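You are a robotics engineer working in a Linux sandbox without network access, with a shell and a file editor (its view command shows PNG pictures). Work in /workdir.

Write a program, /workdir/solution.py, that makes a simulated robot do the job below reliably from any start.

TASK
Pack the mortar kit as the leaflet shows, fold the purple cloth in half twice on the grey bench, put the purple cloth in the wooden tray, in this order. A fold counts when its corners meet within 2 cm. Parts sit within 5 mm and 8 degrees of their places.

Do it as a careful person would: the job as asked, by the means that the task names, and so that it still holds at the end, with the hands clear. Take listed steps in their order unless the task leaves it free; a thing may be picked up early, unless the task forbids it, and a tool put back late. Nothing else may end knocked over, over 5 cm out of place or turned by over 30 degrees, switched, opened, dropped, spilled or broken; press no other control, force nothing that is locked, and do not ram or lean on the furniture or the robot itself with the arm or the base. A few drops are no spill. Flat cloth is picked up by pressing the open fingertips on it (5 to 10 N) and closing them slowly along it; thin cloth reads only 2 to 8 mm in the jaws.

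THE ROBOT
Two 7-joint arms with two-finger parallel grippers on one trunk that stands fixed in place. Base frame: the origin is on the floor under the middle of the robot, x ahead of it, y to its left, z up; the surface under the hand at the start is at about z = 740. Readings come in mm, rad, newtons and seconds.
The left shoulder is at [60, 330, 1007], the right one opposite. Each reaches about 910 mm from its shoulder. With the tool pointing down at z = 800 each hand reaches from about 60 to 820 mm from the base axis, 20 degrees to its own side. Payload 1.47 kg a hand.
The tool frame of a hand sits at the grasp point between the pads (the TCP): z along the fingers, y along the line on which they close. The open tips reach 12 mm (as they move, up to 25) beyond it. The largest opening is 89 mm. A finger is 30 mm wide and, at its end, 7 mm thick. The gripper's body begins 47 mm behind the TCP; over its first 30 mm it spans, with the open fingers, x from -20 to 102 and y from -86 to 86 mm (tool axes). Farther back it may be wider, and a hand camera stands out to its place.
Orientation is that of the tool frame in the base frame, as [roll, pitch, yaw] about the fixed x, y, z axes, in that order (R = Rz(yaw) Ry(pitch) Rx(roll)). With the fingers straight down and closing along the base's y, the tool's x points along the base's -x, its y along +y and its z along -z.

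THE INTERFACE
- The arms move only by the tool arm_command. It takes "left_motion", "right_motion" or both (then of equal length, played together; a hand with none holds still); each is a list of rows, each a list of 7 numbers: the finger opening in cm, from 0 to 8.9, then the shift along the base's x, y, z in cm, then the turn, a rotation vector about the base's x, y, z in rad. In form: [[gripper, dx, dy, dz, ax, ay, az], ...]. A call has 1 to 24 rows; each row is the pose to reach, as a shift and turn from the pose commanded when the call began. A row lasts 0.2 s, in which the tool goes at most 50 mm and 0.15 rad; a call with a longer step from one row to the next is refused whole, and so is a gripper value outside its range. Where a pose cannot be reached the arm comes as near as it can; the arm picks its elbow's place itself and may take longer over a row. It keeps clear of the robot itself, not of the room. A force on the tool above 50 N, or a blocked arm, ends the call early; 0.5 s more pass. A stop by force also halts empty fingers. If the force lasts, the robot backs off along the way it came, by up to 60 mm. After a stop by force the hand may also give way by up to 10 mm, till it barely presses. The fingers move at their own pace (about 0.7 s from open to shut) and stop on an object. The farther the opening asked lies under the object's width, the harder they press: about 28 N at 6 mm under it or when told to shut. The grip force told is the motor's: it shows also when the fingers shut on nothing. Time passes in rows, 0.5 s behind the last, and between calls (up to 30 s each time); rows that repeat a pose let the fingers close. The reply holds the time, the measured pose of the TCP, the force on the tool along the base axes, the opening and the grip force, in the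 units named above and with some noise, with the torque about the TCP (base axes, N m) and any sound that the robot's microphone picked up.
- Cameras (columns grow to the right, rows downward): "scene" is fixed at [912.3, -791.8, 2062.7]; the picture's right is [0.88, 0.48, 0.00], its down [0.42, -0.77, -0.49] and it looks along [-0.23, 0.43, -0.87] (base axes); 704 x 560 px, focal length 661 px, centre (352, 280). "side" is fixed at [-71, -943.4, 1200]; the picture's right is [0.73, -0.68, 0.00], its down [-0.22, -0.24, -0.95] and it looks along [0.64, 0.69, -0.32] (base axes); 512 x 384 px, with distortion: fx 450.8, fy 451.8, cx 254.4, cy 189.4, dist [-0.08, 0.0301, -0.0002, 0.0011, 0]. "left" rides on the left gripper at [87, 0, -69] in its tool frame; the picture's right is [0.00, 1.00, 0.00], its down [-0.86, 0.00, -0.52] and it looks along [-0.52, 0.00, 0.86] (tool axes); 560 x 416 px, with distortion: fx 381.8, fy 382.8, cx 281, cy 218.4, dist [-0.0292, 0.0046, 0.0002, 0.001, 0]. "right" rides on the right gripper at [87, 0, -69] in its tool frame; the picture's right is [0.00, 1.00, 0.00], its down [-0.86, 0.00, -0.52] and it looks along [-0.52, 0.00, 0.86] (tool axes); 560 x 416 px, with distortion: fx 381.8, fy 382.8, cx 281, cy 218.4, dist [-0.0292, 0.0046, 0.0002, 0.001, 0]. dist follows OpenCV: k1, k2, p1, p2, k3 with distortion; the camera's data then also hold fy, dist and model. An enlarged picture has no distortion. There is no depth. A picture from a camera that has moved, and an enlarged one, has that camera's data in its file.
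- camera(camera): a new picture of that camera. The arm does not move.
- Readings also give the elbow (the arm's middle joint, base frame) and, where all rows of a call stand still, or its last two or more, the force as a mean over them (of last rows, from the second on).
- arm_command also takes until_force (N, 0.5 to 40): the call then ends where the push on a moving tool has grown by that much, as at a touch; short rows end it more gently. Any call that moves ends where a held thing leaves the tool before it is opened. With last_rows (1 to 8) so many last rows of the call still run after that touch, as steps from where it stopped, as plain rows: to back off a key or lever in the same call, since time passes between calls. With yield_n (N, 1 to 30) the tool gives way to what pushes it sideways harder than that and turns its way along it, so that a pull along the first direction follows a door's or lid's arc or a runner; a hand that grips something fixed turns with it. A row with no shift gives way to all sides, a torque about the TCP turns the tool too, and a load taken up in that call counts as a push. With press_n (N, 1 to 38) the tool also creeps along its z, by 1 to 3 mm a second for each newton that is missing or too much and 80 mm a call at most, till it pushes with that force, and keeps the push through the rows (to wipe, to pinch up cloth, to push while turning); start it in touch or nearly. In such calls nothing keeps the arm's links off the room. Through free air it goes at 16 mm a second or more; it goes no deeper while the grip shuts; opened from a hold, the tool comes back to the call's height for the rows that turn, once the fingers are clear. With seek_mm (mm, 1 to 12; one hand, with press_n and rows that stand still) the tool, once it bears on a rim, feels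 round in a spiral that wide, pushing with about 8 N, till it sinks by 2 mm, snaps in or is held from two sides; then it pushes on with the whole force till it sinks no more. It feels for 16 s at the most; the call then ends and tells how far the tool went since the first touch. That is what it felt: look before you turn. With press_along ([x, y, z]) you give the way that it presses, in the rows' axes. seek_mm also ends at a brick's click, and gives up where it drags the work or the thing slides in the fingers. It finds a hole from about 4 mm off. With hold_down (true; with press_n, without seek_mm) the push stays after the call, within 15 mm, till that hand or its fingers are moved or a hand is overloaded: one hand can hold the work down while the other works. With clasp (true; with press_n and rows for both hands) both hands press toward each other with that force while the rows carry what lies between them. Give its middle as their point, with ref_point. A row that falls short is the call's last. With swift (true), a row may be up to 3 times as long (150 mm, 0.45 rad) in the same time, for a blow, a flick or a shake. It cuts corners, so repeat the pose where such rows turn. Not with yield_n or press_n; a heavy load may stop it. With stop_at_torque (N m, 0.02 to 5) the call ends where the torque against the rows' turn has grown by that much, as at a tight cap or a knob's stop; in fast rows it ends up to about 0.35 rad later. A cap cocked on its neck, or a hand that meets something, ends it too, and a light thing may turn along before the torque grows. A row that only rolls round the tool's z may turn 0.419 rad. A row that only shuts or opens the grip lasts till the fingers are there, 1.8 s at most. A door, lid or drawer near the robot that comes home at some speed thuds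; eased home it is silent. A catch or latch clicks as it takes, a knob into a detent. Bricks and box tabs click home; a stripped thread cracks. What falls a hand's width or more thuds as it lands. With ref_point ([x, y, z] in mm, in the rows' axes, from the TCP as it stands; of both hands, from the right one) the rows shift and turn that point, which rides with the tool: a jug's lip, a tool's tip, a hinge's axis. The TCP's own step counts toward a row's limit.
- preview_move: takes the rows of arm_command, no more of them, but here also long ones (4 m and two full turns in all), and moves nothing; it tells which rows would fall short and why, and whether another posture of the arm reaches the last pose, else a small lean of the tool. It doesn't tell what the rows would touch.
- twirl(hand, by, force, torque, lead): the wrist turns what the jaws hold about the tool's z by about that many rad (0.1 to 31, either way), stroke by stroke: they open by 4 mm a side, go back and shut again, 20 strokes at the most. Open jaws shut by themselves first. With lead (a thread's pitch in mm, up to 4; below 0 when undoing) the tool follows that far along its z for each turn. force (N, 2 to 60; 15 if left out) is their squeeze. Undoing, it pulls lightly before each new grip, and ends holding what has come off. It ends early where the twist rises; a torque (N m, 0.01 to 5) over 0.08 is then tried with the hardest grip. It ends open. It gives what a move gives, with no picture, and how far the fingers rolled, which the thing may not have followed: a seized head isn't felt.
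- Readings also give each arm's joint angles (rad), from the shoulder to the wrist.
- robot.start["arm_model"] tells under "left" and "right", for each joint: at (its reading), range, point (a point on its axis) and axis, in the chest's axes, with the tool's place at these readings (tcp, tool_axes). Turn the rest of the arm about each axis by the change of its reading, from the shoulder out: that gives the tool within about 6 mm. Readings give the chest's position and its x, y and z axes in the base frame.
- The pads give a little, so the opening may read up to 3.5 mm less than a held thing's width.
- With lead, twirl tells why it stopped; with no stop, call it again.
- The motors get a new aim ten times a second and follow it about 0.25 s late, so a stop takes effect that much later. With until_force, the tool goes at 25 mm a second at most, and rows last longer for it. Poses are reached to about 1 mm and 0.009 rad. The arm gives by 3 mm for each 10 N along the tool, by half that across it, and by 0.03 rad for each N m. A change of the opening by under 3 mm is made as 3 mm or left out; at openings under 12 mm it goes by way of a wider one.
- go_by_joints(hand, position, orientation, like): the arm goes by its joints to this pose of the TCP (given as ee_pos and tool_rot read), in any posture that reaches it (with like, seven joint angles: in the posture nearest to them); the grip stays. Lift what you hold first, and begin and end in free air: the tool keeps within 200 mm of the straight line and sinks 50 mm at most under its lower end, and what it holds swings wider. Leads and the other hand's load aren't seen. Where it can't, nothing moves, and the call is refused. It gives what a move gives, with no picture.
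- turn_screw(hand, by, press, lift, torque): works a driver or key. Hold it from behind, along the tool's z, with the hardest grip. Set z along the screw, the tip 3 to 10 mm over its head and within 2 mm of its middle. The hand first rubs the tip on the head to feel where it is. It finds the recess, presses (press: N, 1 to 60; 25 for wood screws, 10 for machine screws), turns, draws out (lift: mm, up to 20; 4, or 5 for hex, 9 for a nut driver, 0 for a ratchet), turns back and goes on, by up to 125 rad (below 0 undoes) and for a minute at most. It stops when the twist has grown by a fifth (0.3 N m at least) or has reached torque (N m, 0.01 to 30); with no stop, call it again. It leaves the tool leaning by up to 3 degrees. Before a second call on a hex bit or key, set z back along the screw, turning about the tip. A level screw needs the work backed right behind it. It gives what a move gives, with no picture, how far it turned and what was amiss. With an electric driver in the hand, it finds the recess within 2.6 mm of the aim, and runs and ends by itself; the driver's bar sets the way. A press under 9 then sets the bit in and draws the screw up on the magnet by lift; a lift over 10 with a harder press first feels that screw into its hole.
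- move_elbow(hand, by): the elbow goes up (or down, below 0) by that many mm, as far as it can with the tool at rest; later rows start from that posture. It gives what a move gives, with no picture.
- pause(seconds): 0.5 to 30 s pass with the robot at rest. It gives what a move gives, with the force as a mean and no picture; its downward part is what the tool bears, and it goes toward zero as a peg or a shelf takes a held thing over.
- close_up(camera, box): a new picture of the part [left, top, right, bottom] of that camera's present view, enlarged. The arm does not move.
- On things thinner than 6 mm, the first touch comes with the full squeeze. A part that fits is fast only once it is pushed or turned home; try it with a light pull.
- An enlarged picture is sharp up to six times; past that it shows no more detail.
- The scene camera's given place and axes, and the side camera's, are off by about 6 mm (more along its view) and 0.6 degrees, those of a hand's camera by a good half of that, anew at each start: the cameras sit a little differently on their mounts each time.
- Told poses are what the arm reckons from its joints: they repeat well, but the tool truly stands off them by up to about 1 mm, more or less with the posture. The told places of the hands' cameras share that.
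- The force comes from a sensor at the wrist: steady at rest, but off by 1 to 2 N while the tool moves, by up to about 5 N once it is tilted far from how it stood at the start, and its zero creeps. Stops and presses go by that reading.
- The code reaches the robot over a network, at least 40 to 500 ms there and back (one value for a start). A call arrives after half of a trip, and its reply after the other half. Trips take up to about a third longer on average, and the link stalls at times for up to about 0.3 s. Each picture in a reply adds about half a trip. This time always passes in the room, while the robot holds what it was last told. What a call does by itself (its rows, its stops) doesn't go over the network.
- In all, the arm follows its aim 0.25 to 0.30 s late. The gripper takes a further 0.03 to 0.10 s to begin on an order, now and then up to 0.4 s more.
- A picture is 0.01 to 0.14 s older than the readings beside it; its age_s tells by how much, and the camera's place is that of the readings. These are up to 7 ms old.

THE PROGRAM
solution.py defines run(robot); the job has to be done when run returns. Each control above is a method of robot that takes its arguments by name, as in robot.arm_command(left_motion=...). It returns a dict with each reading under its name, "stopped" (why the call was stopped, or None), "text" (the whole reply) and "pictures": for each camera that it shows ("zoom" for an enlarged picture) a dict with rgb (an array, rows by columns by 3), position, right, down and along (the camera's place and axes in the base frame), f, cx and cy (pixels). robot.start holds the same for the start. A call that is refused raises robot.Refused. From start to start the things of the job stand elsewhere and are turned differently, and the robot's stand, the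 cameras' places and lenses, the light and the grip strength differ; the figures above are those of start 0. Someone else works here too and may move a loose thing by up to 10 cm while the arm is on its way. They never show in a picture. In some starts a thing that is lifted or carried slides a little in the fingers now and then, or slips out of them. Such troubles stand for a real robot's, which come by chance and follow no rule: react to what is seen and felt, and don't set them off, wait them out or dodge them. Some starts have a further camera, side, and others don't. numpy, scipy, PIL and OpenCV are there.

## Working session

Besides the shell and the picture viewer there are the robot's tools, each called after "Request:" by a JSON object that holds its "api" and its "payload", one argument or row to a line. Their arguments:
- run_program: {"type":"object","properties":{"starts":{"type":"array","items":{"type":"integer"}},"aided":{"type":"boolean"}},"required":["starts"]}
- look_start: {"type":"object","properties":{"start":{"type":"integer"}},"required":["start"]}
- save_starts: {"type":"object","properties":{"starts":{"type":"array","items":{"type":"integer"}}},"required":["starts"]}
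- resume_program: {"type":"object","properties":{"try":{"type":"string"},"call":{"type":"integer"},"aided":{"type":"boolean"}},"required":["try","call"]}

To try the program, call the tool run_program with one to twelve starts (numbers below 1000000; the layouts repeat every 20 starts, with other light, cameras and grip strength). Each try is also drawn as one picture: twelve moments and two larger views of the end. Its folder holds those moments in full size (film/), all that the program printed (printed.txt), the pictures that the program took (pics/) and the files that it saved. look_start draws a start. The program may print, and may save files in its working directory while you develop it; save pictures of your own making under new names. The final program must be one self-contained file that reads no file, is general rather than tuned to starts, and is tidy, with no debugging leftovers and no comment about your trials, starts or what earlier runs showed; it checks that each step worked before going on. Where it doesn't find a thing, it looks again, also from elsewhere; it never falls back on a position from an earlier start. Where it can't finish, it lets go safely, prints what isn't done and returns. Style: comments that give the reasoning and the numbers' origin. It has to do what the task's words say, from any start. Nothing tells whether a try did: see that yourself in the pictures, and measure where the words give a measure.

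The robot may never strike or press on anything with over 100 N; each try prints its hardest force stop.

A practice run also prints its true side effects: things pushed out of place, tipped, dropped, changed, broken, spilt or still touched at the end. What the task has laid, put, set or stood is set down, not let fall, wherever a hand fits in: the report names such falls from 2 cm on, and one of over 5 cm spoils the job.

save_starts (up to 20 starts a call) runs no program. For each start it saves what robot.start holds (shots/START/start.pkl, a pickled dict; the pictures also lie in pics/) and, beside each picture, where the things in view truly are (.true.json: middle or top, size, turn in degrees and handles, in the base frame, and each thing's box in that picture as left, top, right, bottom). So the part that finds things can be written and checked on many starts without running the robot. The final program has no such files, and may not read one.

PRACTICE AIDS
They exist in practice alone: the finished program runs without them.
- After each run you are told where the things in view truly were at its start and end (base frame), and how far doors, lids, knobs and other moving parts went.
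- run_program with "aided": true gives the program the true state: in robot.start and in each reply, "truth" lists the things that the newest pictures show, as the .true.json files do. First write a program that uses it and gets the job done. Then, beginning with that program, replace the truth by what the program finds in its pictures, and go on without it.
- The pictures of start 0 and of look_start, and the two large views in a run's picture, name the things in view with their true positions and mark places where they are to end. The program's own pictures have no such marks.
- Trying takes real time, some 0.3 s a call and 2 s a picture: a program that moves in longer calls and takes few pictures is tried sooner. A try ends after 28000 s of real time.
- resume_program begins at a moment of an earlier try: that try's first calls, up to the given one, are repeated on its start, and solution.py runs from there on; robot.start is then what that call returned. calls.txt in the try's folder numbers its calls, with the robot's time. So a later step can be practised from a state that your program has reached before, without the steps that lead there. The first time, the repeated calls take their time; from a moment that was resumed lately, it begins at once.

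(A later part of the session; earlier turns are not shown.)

```bash
cd /workdir && ls && wc -l src/*.py dev/*.py && grep -E "STOP|NONE|NOT FOUND|seated False|GIVEUP|SPREAD" runs/037_*/log.txt | head -80
```

```text
dev
exp
my
pics
queue.txt
runs
shots
solution.py
src
start0
    48 src/a_head.py
   155 src/b_arms.py
   125 src/c_view.py
    78 src/d_calib.py
   185 src/e_shapes.py
   158 src/f_things.py
   113 src/g_scene.py
   268 src/h_kit.py
   238 src/i_cloth.py
    15 dev/c1.py
    15 dev/chooks.py
    40 dev/cloth_only.py
     6 dev/f1.py
  1419 dev/full_v1.py
    25 dev/g1.py
    25 dev/g2.py
    41 dev/hooks.py
    54 dev/k1.py
     4 dev/k2.py
    30 dev/lib.py
    30 dev/tune.py
  3072 total
runs/037_start40/log.txt:398 see seen [518.2, -42.2] yaw -0.81 size 149 178 fill 0.94 SPREAD 14 [[-2, 7, 12], [3, 5, 3], [4, 5, 2]] err [0.7, 0.8] nose -178.09
runs/037_start40/log.txt:445 see seen [583.0, -494.8] yaw -6.21 size 143 176 fill 0.95 SPREAD 13 [[5, -1, 12], [1, 4, 5], [1, 5, 2]] err [-1.1, 1.1] nose -176.7
runs/037_start41/log.txt:376 see seen [518.2, 30.2] yaw -0.48 size 151 179 fill 0.94 SPREAD 15 [[6, 10, 10], [4, 11, 6], [4, 5, 2]] err [-1.5, 5.5] nose -179.95
runs/037_start41/log.txt:412 see seen [602.8, -443.5] yaw -27.0 size 144 177 fill 0.95 SPREAD 13 [[4, 5, 11], [-1, 8, 6], [1, 7, 2]] err [-1.1, 1.7] nose -178.48
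runs/037_start42/log.txt:414 see seen [519.0, -61.2] yaw -0.96 size 150 179 fill 0.94 SPREAD 15 [[6, 11, 8], [4, 11, 5], [2, 5, 2]] err [-0.1, 6.2] nose -180.01
runs/037_start42/log.txt:460 see seen [527.2, -523.8] yaw -22.38 size 146 175 fill 0.96 SPREAD 13 [[10, 3, 8], [1, 8, 5], [0, 8, 2]] err [3.8, -2.0] nose -179.03
runs/037_start43/log.txt:392 see seen [517.5, 33.8] yaw -0.95 size 146 181 fill 0.93 SPREAD 17 [[-2, 15, 8], [1, 10, 3], [3, 5, 2]] err [-3.7, 9.4] nose -179.47
runs/037_start43/log.txt:438 see seen [586.2, -432.2] yaw -13.6 size 138 176 fill 0.92 SPREAD 15 [[3, 12, 8], [1, 10, 5], [1, 8, 2]] err [-0.1, 4.9] nose -179.4
runs/037_start44/log.txt:393 see seen [437.0, -9.8] yaw -2.52 size 149 182 fill 0.96 SPREAD 13 [[3, 2, 12], [0, 5, 6], [3, 5, 2]] err [0.5, 1.0] nose -179.63
runs/037_start44/log.txt:445 see seen [460.0, -442.8] yaw 12.87 size 144 184 fill 0.95 SPREAD 23 [[7, -14, 12], [3, -11, 6], [1, 5, 1]] err [-3.0, 8.1] nose -179.07
runs/037_start45/log.txt:STOP 103.2 stopped in row 11 (left hand): the held thing left the tool; the commanded pose is now the measured  ('left', [636.0, 484.0, 811.0], [637.0, 393.0, 812.0, -90.0], [-0.0, 0.6, -0.3, 1.7, 0.2, 0.9, -1.9])
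runs/037_start45/log.txt:424 see seen [479.0, 76.5] yaw -1.6 size 148 179 fill 0.94 SPREAD 13 [[1, 6, 11], [2, 7, 5], [4, 5, 2]] err [-0.8, 0.5] nose -179.97
runs/037_start45/log.txt:464 see seen [541.2, -379.5] yaw 16.95 size 143 177 fill 0.95 SPREAD 11 [[2, 1, 11], [0, 4, 6], [2, 6, 2]] err [-1.2, 0.4] nose -178.05
runs/037_start46/log.txt:451 see seen [508.0, 50.5] yaw -1.57 size 145 182 fill 0.92 SPREAD 16 [[-3, 12, 10], [-1, 8, 3], [3, 5, 2]] err [-6.0, 8.6] nose -178.22
runs/037_start46/log.txt:495 see seen [541.0, -390.0] yaw -1.94 size 141 177 fill 0.94 SPREAD 11 [[-1, 5, 10], [-2, 5, 6], [2, 7, 2]] err [0.2, 0.8] nose -178.73
runs/037_start47/log.txt:368 see seen [413.8, -22.5] yaw -1.11 size 148 181 fill 0.94 SPREAD 15 [[1, 11, 10], [1, 8, 4], [3, 5, 2]] err [-2.3, 5.0] nose -179.47
runs/037_start47/log.txt:406 see seen [494.5, -495.2] yaw 25.18 size 144 176 fill 0.95 SPREAD 11 [[5, 4, 9], [0, 5, 6], [2, 6, 2]] err [0.3, 0.7] nose -178.6
runs/037_start48/log.txt:STOP 97.4 stopped in row 9 (left hand): the held thing left the tool; the commanded pose is now the measured o ('left', [580.0, 451.0, 812.0], [637.0, 394.0, 812.0, -90.0], [0.1, 0.4, -0.4, 2.0, 0.2, 0.8, -1.9])
runs/037_start48/log.txt:STOP 245.9 stopped in row 8 (left hand): the held thing left the tool; the commanded pose is now the measured o ('left', [372.0, 274.0, 759.0], [578.0, 294.0, 783.0, 90.0], [0.2, -0.1, -0.1, 2.8, -0.0, 0.5, -0.6])
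runs/037_start48/log.txt:STOP 269.1 stopped in row 9 (left hand): the held thing left the tool; the commanded pose is now the measured o ('left', [392.0, 277.0, 760.0], [578.0, 294.0, 784.0, 90.0], [0.2, -0.1, -0.1, 2.7, 0.0, 0.5, -0.1])
runs/037_start48/log.txt:436 see seen [485.5, 79.5] yaw -3.16 size 148 181 fill 0.96 SPREAD 13 [[-6, 5, 11], [-2, 2, 4], [4, 5, 2]] err [4.9, 1.3] nose -178.93
runs/037_start48/log.txt:472 see seen [610.8, -376.8] yaw -12.31 size 143 181 fill 0.93 SPREAD 16 [[2, -9, 11], [-4, -2, 7], [3, 5, 2]] err [2.4, 3.1] nose -179.02
runs/037_start49/log.txt:357 see seen [443.0, -54.2] yaw -0.63 size 147 181 fill 0.94 SPREAD 12 [[3, 8, 9], [2, 8, 6], [3, 5, 2]] err [-2.0, 3.7] nose -179.86
runs/037_start49/log.txt:395 see seen [417.8, -496.5] yaw -4.06 size 142 176 fill 0.94 SPREAD 14 [[1, 10, 10], [-1, 8, 5], [0, 10, 2]] err [-2.0, 2.9] nose -179.53
runs/037_start50/log.txt:394 see seen [483.2, 40.2] yaw 0.8 size 148 180 fill 0.95 SPREAD 16 [[7, 11, 9], [5, 11, 6], [3, 4, 2]] err [-0.6, 7.5] nose -178.69
runs/037_start50/log.txt:437 see seen [435.8, -402.2] yaw -15.34 size 150 176 fill 0.95 SPREAD 15 [[10, 5, 10], [5, 8, 6], [0, 6, 2]] err [2.5, 2.2] nose -178.35
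runs/037_start51/log.txt:392 see seen [512.8, -15.8] yaw -1.42 size 144 182 fill 0.92 SPREAD 17 [[-2, 13, 10], [-1, 9, 3], [3, 5, 2]] err [-6.3, 11.1] nose -178.9
runs/037_start51/log.txt:439 see seen [515.8, -455.0] yaw 1.79 size 140 176 fill 0.91 SPREAD 16 [[-1, 13, 10], [-3, 10, 4], [0, 8, 2]] err [-3.7, 8.4] nose -177.89
```

```bash
cd /workdir && cat src/a_head.py src/b_arms.py src/c_view.py
```

```text
"""Pack the mortar kit, fold the purple cloth twice and lay it in the wooden tray.

Lengths are in mm and angles in degrees, in the base frame, unless a name says otherwise.
Everything is found with the two hand cameras, which first calibrate themselves on the
bench.  The left hand packs the kit; both hands fold and carry the cloth.
"""
from collections import namedtuple

import cv2
import numpy as np
from scipy import ndimage, optimize
from scipy.spatial.transform import Rotation as Rot

BENCH = 740.0                       # height of the bench top, from the robot's description
UP = np.array([0.0, 0.0, 1.0])
SHOULDER = {"left": np.array([60.0, 330.0, 1007.0]), "right": np.array([60.0, -330.0, 1007.0])}


class GiveUp(Exception):
    """A step cannot be finished; the text says why."""


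def unit(v):
    return np.asarray(v, float) / max(np.linalg.norm(v), 1e-9)


def heading(angle):
    """The level unit vector at this azimuth."""
    return np.array([np.cos(np.radians(angle)), np.sin(np.radians(angle)), 0.0])


def azimuth(v):
    return float(np.degrees(np.arctan2(v[1], v[0])))


def wrap(angle, about=0.0, period=360.0):
    """The equivalent of an angle that is nearest to `about`."""
    return about + (angle - about + period / 2) % period - period / 2


def spin(angle):
    return Rot.from_euler("z", angle, degrees=True)


def at_height(p, z):
    return np.array([p[0], p[1], z], float)


# ---------------------------------------------------------------------------- arms
# A hand's pose is seven numbers: the place of the shut fingertips (x, y, z), the azimuth of
# the gripper's camera side, the lean (by how many degrees the fingers point toward +x and
# toward +y) and the opening.

TIP = np.array([0.0, 0.0, 25.0])    # the shut fingertips lie this far beyond the TCP
REACH = 690.0                       # level reach from the shoulder, 30 short of a straight elbow
WRIST_RANGE = 155.0                 # the last joint turns +-175 degrees; keep a margin


def tip_short(opening):
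    """The fingers swing on links, so open tips end this much short of shut ones (touched off)."""
    return 25.0 - np.interp(opening, [0, 11, 20, 30, 45, 60, 75, 89],
                            [24.3, 25, 25.2, 25, 23.6, 21.4, 17, 12.2])


def tool_rotation(yaw, lean_x=0.0, lean_y=0.0):
    down = Rot.from_euler("x", 180, degrees=True)
    return Rot.from_rotvec([lean_y, -lean_x, 0], degrees=True) * spin(yaw) * down


def pose(p, yaw, opening, lean=(0.0, 0.0)):
    return np.r_[p, yaw, lean[:2], opening].astype(float)


def bearing(hand, p):
    return azimuth(np.asarray(p)[:2] - SHOULDER[hand][:2])


def in_reach(hand, p):
    """The point itself, or the nearest one that the hand reaches pointing down."""
    d = np.asarray(p, float)[:2] - SHOULDER[hand][:2]
    return at_height(SHOULDER[hand][:2] + unit(d) * np.clip(np.linalg.norm(d), 190, REACH), p[2])


def between(a, b, step=45.0, rows=1):
    """Rows from pose a (left out) to pose b, within a row's limits of 50 mm and 0.15 rad."""
    turn = np.linalg.norm(b[3:6] - a[3:6])
    way = np.linalg.norm(b[:3] - a[:3]) + np.radians(np.linalg.norm(b[4:6] - a[4:6])) * TIP[2]
    return list(np.linspace(a, b, max(rows, int(way / step) + 1, int(turn / 7.5) + 1) + 1)[1:])


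class Arms:
    """Moves the hands by absolute poses and keeps the latest readings."""

    def __init__(self, robot):
        self.robot = robot
        self.state = robot.start
        self.camera = {hand: Camera() for hand in SHOULDER}
        self.opening = {hand: 89.0 for hand in SHOULDER}        # as last ordered
        self.aim = {hand: None for hand in SHOULDER}            # ordered pose, where it is known

    def rotation(self, hand):
        return Rot.from_euler("xyz", self.state[hand + "_tool_rot"])

    def tip(self, hand):
        return np.array(self.state[hand + "_ee_pos"]) + self.rotation(hand).apply(TIP)

    def width(self, hand):
        return float(self.state[hand + "_gripper_width"])

    def measured(self, hand):
        fingers = self.rotation(hand).apply(UP)
        lean = unit(fingers[:2]) * np.degrees(np.arccos(np.clip(-fingers[2], -1, 1)))
        upright = Rot.from_rotvec([lean[1], -lean[0], 0], degrees=True).inv() * self.rotation(hand)
        # The last joint tells which of the yaw's equivalents the wrist is really at.
        roll = np.degrees(self.state[hand + "_joint angles"][6]) * (1 if hand == "left" else -1)
        yaw = wrap(azimuth(upright.apply([1, 0, 0])), roll + bearing(hand, self.tip(hand)))
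        return pose(self.tip(hand), yaw, self.opening[hand], lean)

    def now(self, hand):
        """The pose that the next rows start from."""
        return self.measured(hand) if self.aim[hand] is None else self.aim[hand].copy()

    def play(self, paths, **options):
        """Run rows of poses (hand -> rows).  Returns why the arm stopped early, or None."""
        count = max(len(rows) for rows in paths.values())
        for first in range(0, count, 24):
            motion, last = {}, {}
            for hand, rows in paths.items():
                start = self.now(hand)
                turn0 = tool_rotation(*start[3:6])
                motion[hand + "_motion"] = []
                for i in range(first, min(first + 24, count)):
                    last[hand] = np.array(rows[min(i, len(rows) - 1)], float)
                    turn = tool_rotation(*last[hand][3:6])
                    shift = last[hand][:3] - turn.apply(TIP) - start[:3] + turn0.apply(TIP)
                    motion[hand + "_motion"].append([float(np.clip(last[hand][6] / 10, 0, 8.9)),
                                                     *(shift / 10), *(turn * turn0.inv()).as_rotvec()])
            self.state = self.robot.arm_command(**motion, **options)
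            why = self.state["stopped"]
            for hand, row in last.items():
                self.opening[hand] = row[6]
                miss = np.linalg.norm(self.tip(hand) - row[:3])
                # After a stop or a press the robot has chosen its own aim: go by the readings.
                self.aim[hand] = None if why or options or miss > 1.8 else row
                if miss > 12 and not why and not options:
                    why = "fell short"
            if why:
                return why
        return None

    def target(self, hand, to=None, by=(0, 0, 0), yaw=None, lean=None, opening=None):
        """The present pose with some of its parts replaced."""
        a = self.now(hand)
        return pose((a[:3] if to is None else to) + np.asarray(by, float), a[3] if yaw is None else yaw,
                    a[6] if opening is None else opening, a[4:6] if lean is None else lean)

    def go(self, goals, step=45.0, rows=1, **options):
        """Move the hands (hand -> pose) in straight lines, together."""
        rows = max(len(between(self.now(h), goal, step, rows)) for h, goal in goals.items())
        return self.play({h: between(self.now(h), goal, step, rows) for h, goal in goals.items()}, **options)

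    def move(self, hand, step=45.0, rows=1, **parts):
        return self.go({hand: self.target(hand, **parts)}, step, rows)

    def through(self, stations, step=45.0):
        """Move the hands through several stations (each hand -> pose) in as few calls as possible."""
        last, paths = {hand: self.now(hand) for hand in stations[0]}, {hand: [] for hand in stations[0]}
        for goals in stations:
            rows = max(len(between(last[hand], goal, step)) for hand, goal in goals.items())
            for hand, goal in goals.items():
                paths[hand] += between(last[hand], goal, step, rows)
            last = goals
        return self.play(paths)

    def touch(self, hand, depth=20.0, force=3.0):
        """Lower the hand slowly till it meets something.  Returns whether it did."""
        return bool(self.go({hand: self.target(hand, by=-UP * depth)}, step=2.0, until_force=force))

    def settle(self, hand, p, yaw):
        """Go to an upright pose with the elbow above the line from shoulder to wrist.

        The arm picks its own elbow during rows and can wander to a joint's limit.  This plane
        posture is far from all of them.  The link lengths are those of the arm model.
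        """
        side = 1 if hand == "left" else -1
        d = np.asarray(p) + TIP - SHOULDER[hand]
        out, up = np.hypot(d[0], d[1]) - 76.0, d[2] + 247.0
        span, upper, fore = np.hypot(out, up), 297.7, 351.2
        j2 = np.pi / 2 - np.arctan2(up, out) - 0.177 - np.arccos(
            np.clip((upper ** 2 + span ** 2 - fore ** 2) / (2 * upper * span), -1, 1))
        j4 = 3.541 - np.arccos(np.clip((upper ** 2 + fore ** 2 - span ** 2) / (2 * upper * fore), -1, 1))
        swing = np.radians(bearing(hand, p))
        like = [-side * swing, j2, 0.0, j4, 0.0, np.pi - j2 - j4, side * (np.radians(yaw) - swing)]
        self.state = self.robot.go_by_joints(
            hand=hand, position=[float(v) for v in p + TIP], like=[float(v) for v in like],
            orientation=[float(v) for v in tool_rotation(yaw).as_euler("xyz")])
        self.aim[hand] = None

    def look(self, hand):
        picture = self.robot.camera(camera=hand)["pictures"][hand]
        return View(picture, self.camera[hand], self.tip(hand), self.rotation(hand), self.width(hand))


# ---------------------------------------------------------------------------- pictures

def blur(image, sigma):
    return cv2.GaussianBlur(image.astype(np.float32), (0, 0), sigma)


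def tint(rgb):
    """Redness and blueness, log(R/G) and log(B/G), which shade hardly changes."""
    log = np.log(rgb + 8)
    return log[..., 0] - log[..., 1], log[..., 2] - log[..., 1]


def edge_tensor(rgb, sigma):
    """Products (rows-rows, rows-columns, columns-columns) of the colour gradient.

    Logarithms make it independent of the light.  Hue counts double, as shadows change it little.
    """
    log = np.log(blur(rgb, sigma) + 15)
    mean = log.mean(axis=2, keepdims=True)
    down, right = np.gradient((mean + 2 * (log - mean)) * sigma / np.sqrt(3), axis=(0, 1))
    return np.dstack([(down * down).sum(2), (down * right).sum(2), (right * right).sum(2)]).astype(np.float32)


def saturate(strength):
    """An edge's worth from 0 to 1; a step of a fifth in brightness gets half marks."""
    return strength / (strength + 0.08)


class Grid:
    """Level cells between two corners; rows run along x, columns along y."""

    def __init__(self, low, high, step):
        self.low, self.step = np.array(low[:2], float), step
        self.shape = tuple(int(n) + 1 for n in (np.array(high[:2]) - self.low) / step)

    def place(self, cells, z):
        xy = self.low + self.step * np.asarray(cells, float)
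        return np.concatenate([xy, np.full(xy.shape[:-1] + (1,), z)], -1)

    def points(self, z):
        return self.place(np.moveaxis(np.indices(self.shape), 0, -1), z)

    def cell(self, points):
        return (np.asarray(points, float)[..., :2] - self.low) / self.step


class Camera:
    """What has been learnt about a hand's camera."""

    def __init__(self):
        self.mount = np.zeros(6)    # shift (mm) and turn (rad) from the told place, in its own axes
        self.white = np.ones(3)     # the colour in which it shows the grey bench


class View:
    """A hand camera's picture with its geometry."""

    def __init__(self, picture, camera, tip, rotation, width):
        self.raw = np.asarray(picture["rgb"]).astype(np.float32)
        self.told_place = np.array(picture["position"], float)
        self.told_axes = np.column_stack([picture["right"], picture["down"], picture["along"]])
        self.focal = np.array([picture["f"], picture.get("fy", picture["f"])], float)
        self.centre = np.array([picture["cx"], picture["cy"]], float)
        self.lens = np.array(picture.get("dist", np.zeros(5)), float)
        self.tip, self.rotation, self.width = tip, rotation, width
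        self.correct(camera)

    def remount(self, mount):
        self.place = self.told_place + self.told_axes @ mount[:3]
        self.axes = self.told_axes @ Rot.from_rotvec(mount[3:]).as_matrix()

    def correct(self, camera):
        self.remount(camera.mount)
        self.rgb = (self.raw / camera.white).astype(np.float32)
        self.tensors = {}
        # The pixels that the fingers do not hide; a finger is 30 wide and thickens from 7.
        outline = np.array([(15, -1, 0), (15, 8, 0), (-15, -1, 0), (-15, 8, 0), (15, 16, -22),
                            (-15, -1, -60), (15, -1, -60), (15, 22, -60)], float)
        fingers = [self.tip + self.rotation.apply(
            (outline + [0, self.width / 2, -tip_short(self.width)]) * [1, side, 1]) for side in (-1, 1)]
        self.free = np.ones(self.raw.shape[:2], np.uint8)
        self.hide(fingers)

    def hide(self, solids):
        """Disregard what these convex solids cover."""
        for solid in solids:
            hull = cv2.convexHull(self.project(solid).astype(np.int32))
            cv2.fillConvexPoly(self.free, hull, 0)
            cv2.polylines(self.free, [hull], True, 0, 5)
        self.tensors = {}

    def project(self, points):
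        c = (np.asarray(points, float) - self.place) @ self.axes
        # Clipping keeps points far outside the view from folding back in through the lens terms.
        x, y = np.moveaxis(np.clip(c[..., :2] / np.maximum(c[..., 2:], 1.0), -1.6, 1.6), -1, 0)
        k1, k2, p1, p2, k3 = self.lens
        r2 = x * x + y * y
        radial = 1 + r2 * (k1 + r2 * (k2 + r2 * k3))
        bent = np.stack([x * radial + 2 * p1 * x * y + p2 * (r2 + 2 * x * x),
                         y * radial + p1 * (r2 + 2 * y * y) + 2 * p2 * x * y], -1)
        return bent * self.focal + self.centre

    def lift(self, pixels, z):
        """The points at height z that these pixels show."""
        matrix = np.array([[self.focal[0], 0, self.centre[0]], [0, self.focal[1], self.centre[1]], [0, 0, 1]])
        flat = cv2.undistortPoints(np.asarray(pixels, float).reshape(-1, 1, 2), matrix, self.lens)[:, 0]
        rays = np.c_[flat, np.ones(len(flat))] @ self.axes.T
        return self.place + rays * ((z - self.place[2]) / rays[:, 2])[:, None]

    def edges(self, sigma):
        if sigma not in self.tensors:
            self.tensors[sigma] = edge_tensor(self.rgb, sigma)
            self.tensors[sigma][self.free == 0] = np.nan
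        return self.tensors[sigma]

    def chart(self, grid, z):
        """The picture redrawn on a level grid at height z, and the cells that it shows well."""
        points, height = grid.points(z), self.place[2] - z
        pixels = self.project(points).astype(np.float32)
        seen = cv2.remap(self.free, pixels, None, cv2.INTER_NEAREST, borderValue=0) > 0
        seen &= np.linalg.norm(points - self.place, axis=2) < 1.7 * height
        smooth = blur(self.rgb, 0.3 * grid.step * self.focal[0] / height)
        return cv2.remap(smooth, pixels, None, cv2.INTER_LINEAR, borderMode=cv2.BORDER_REPLICATE), seen
```

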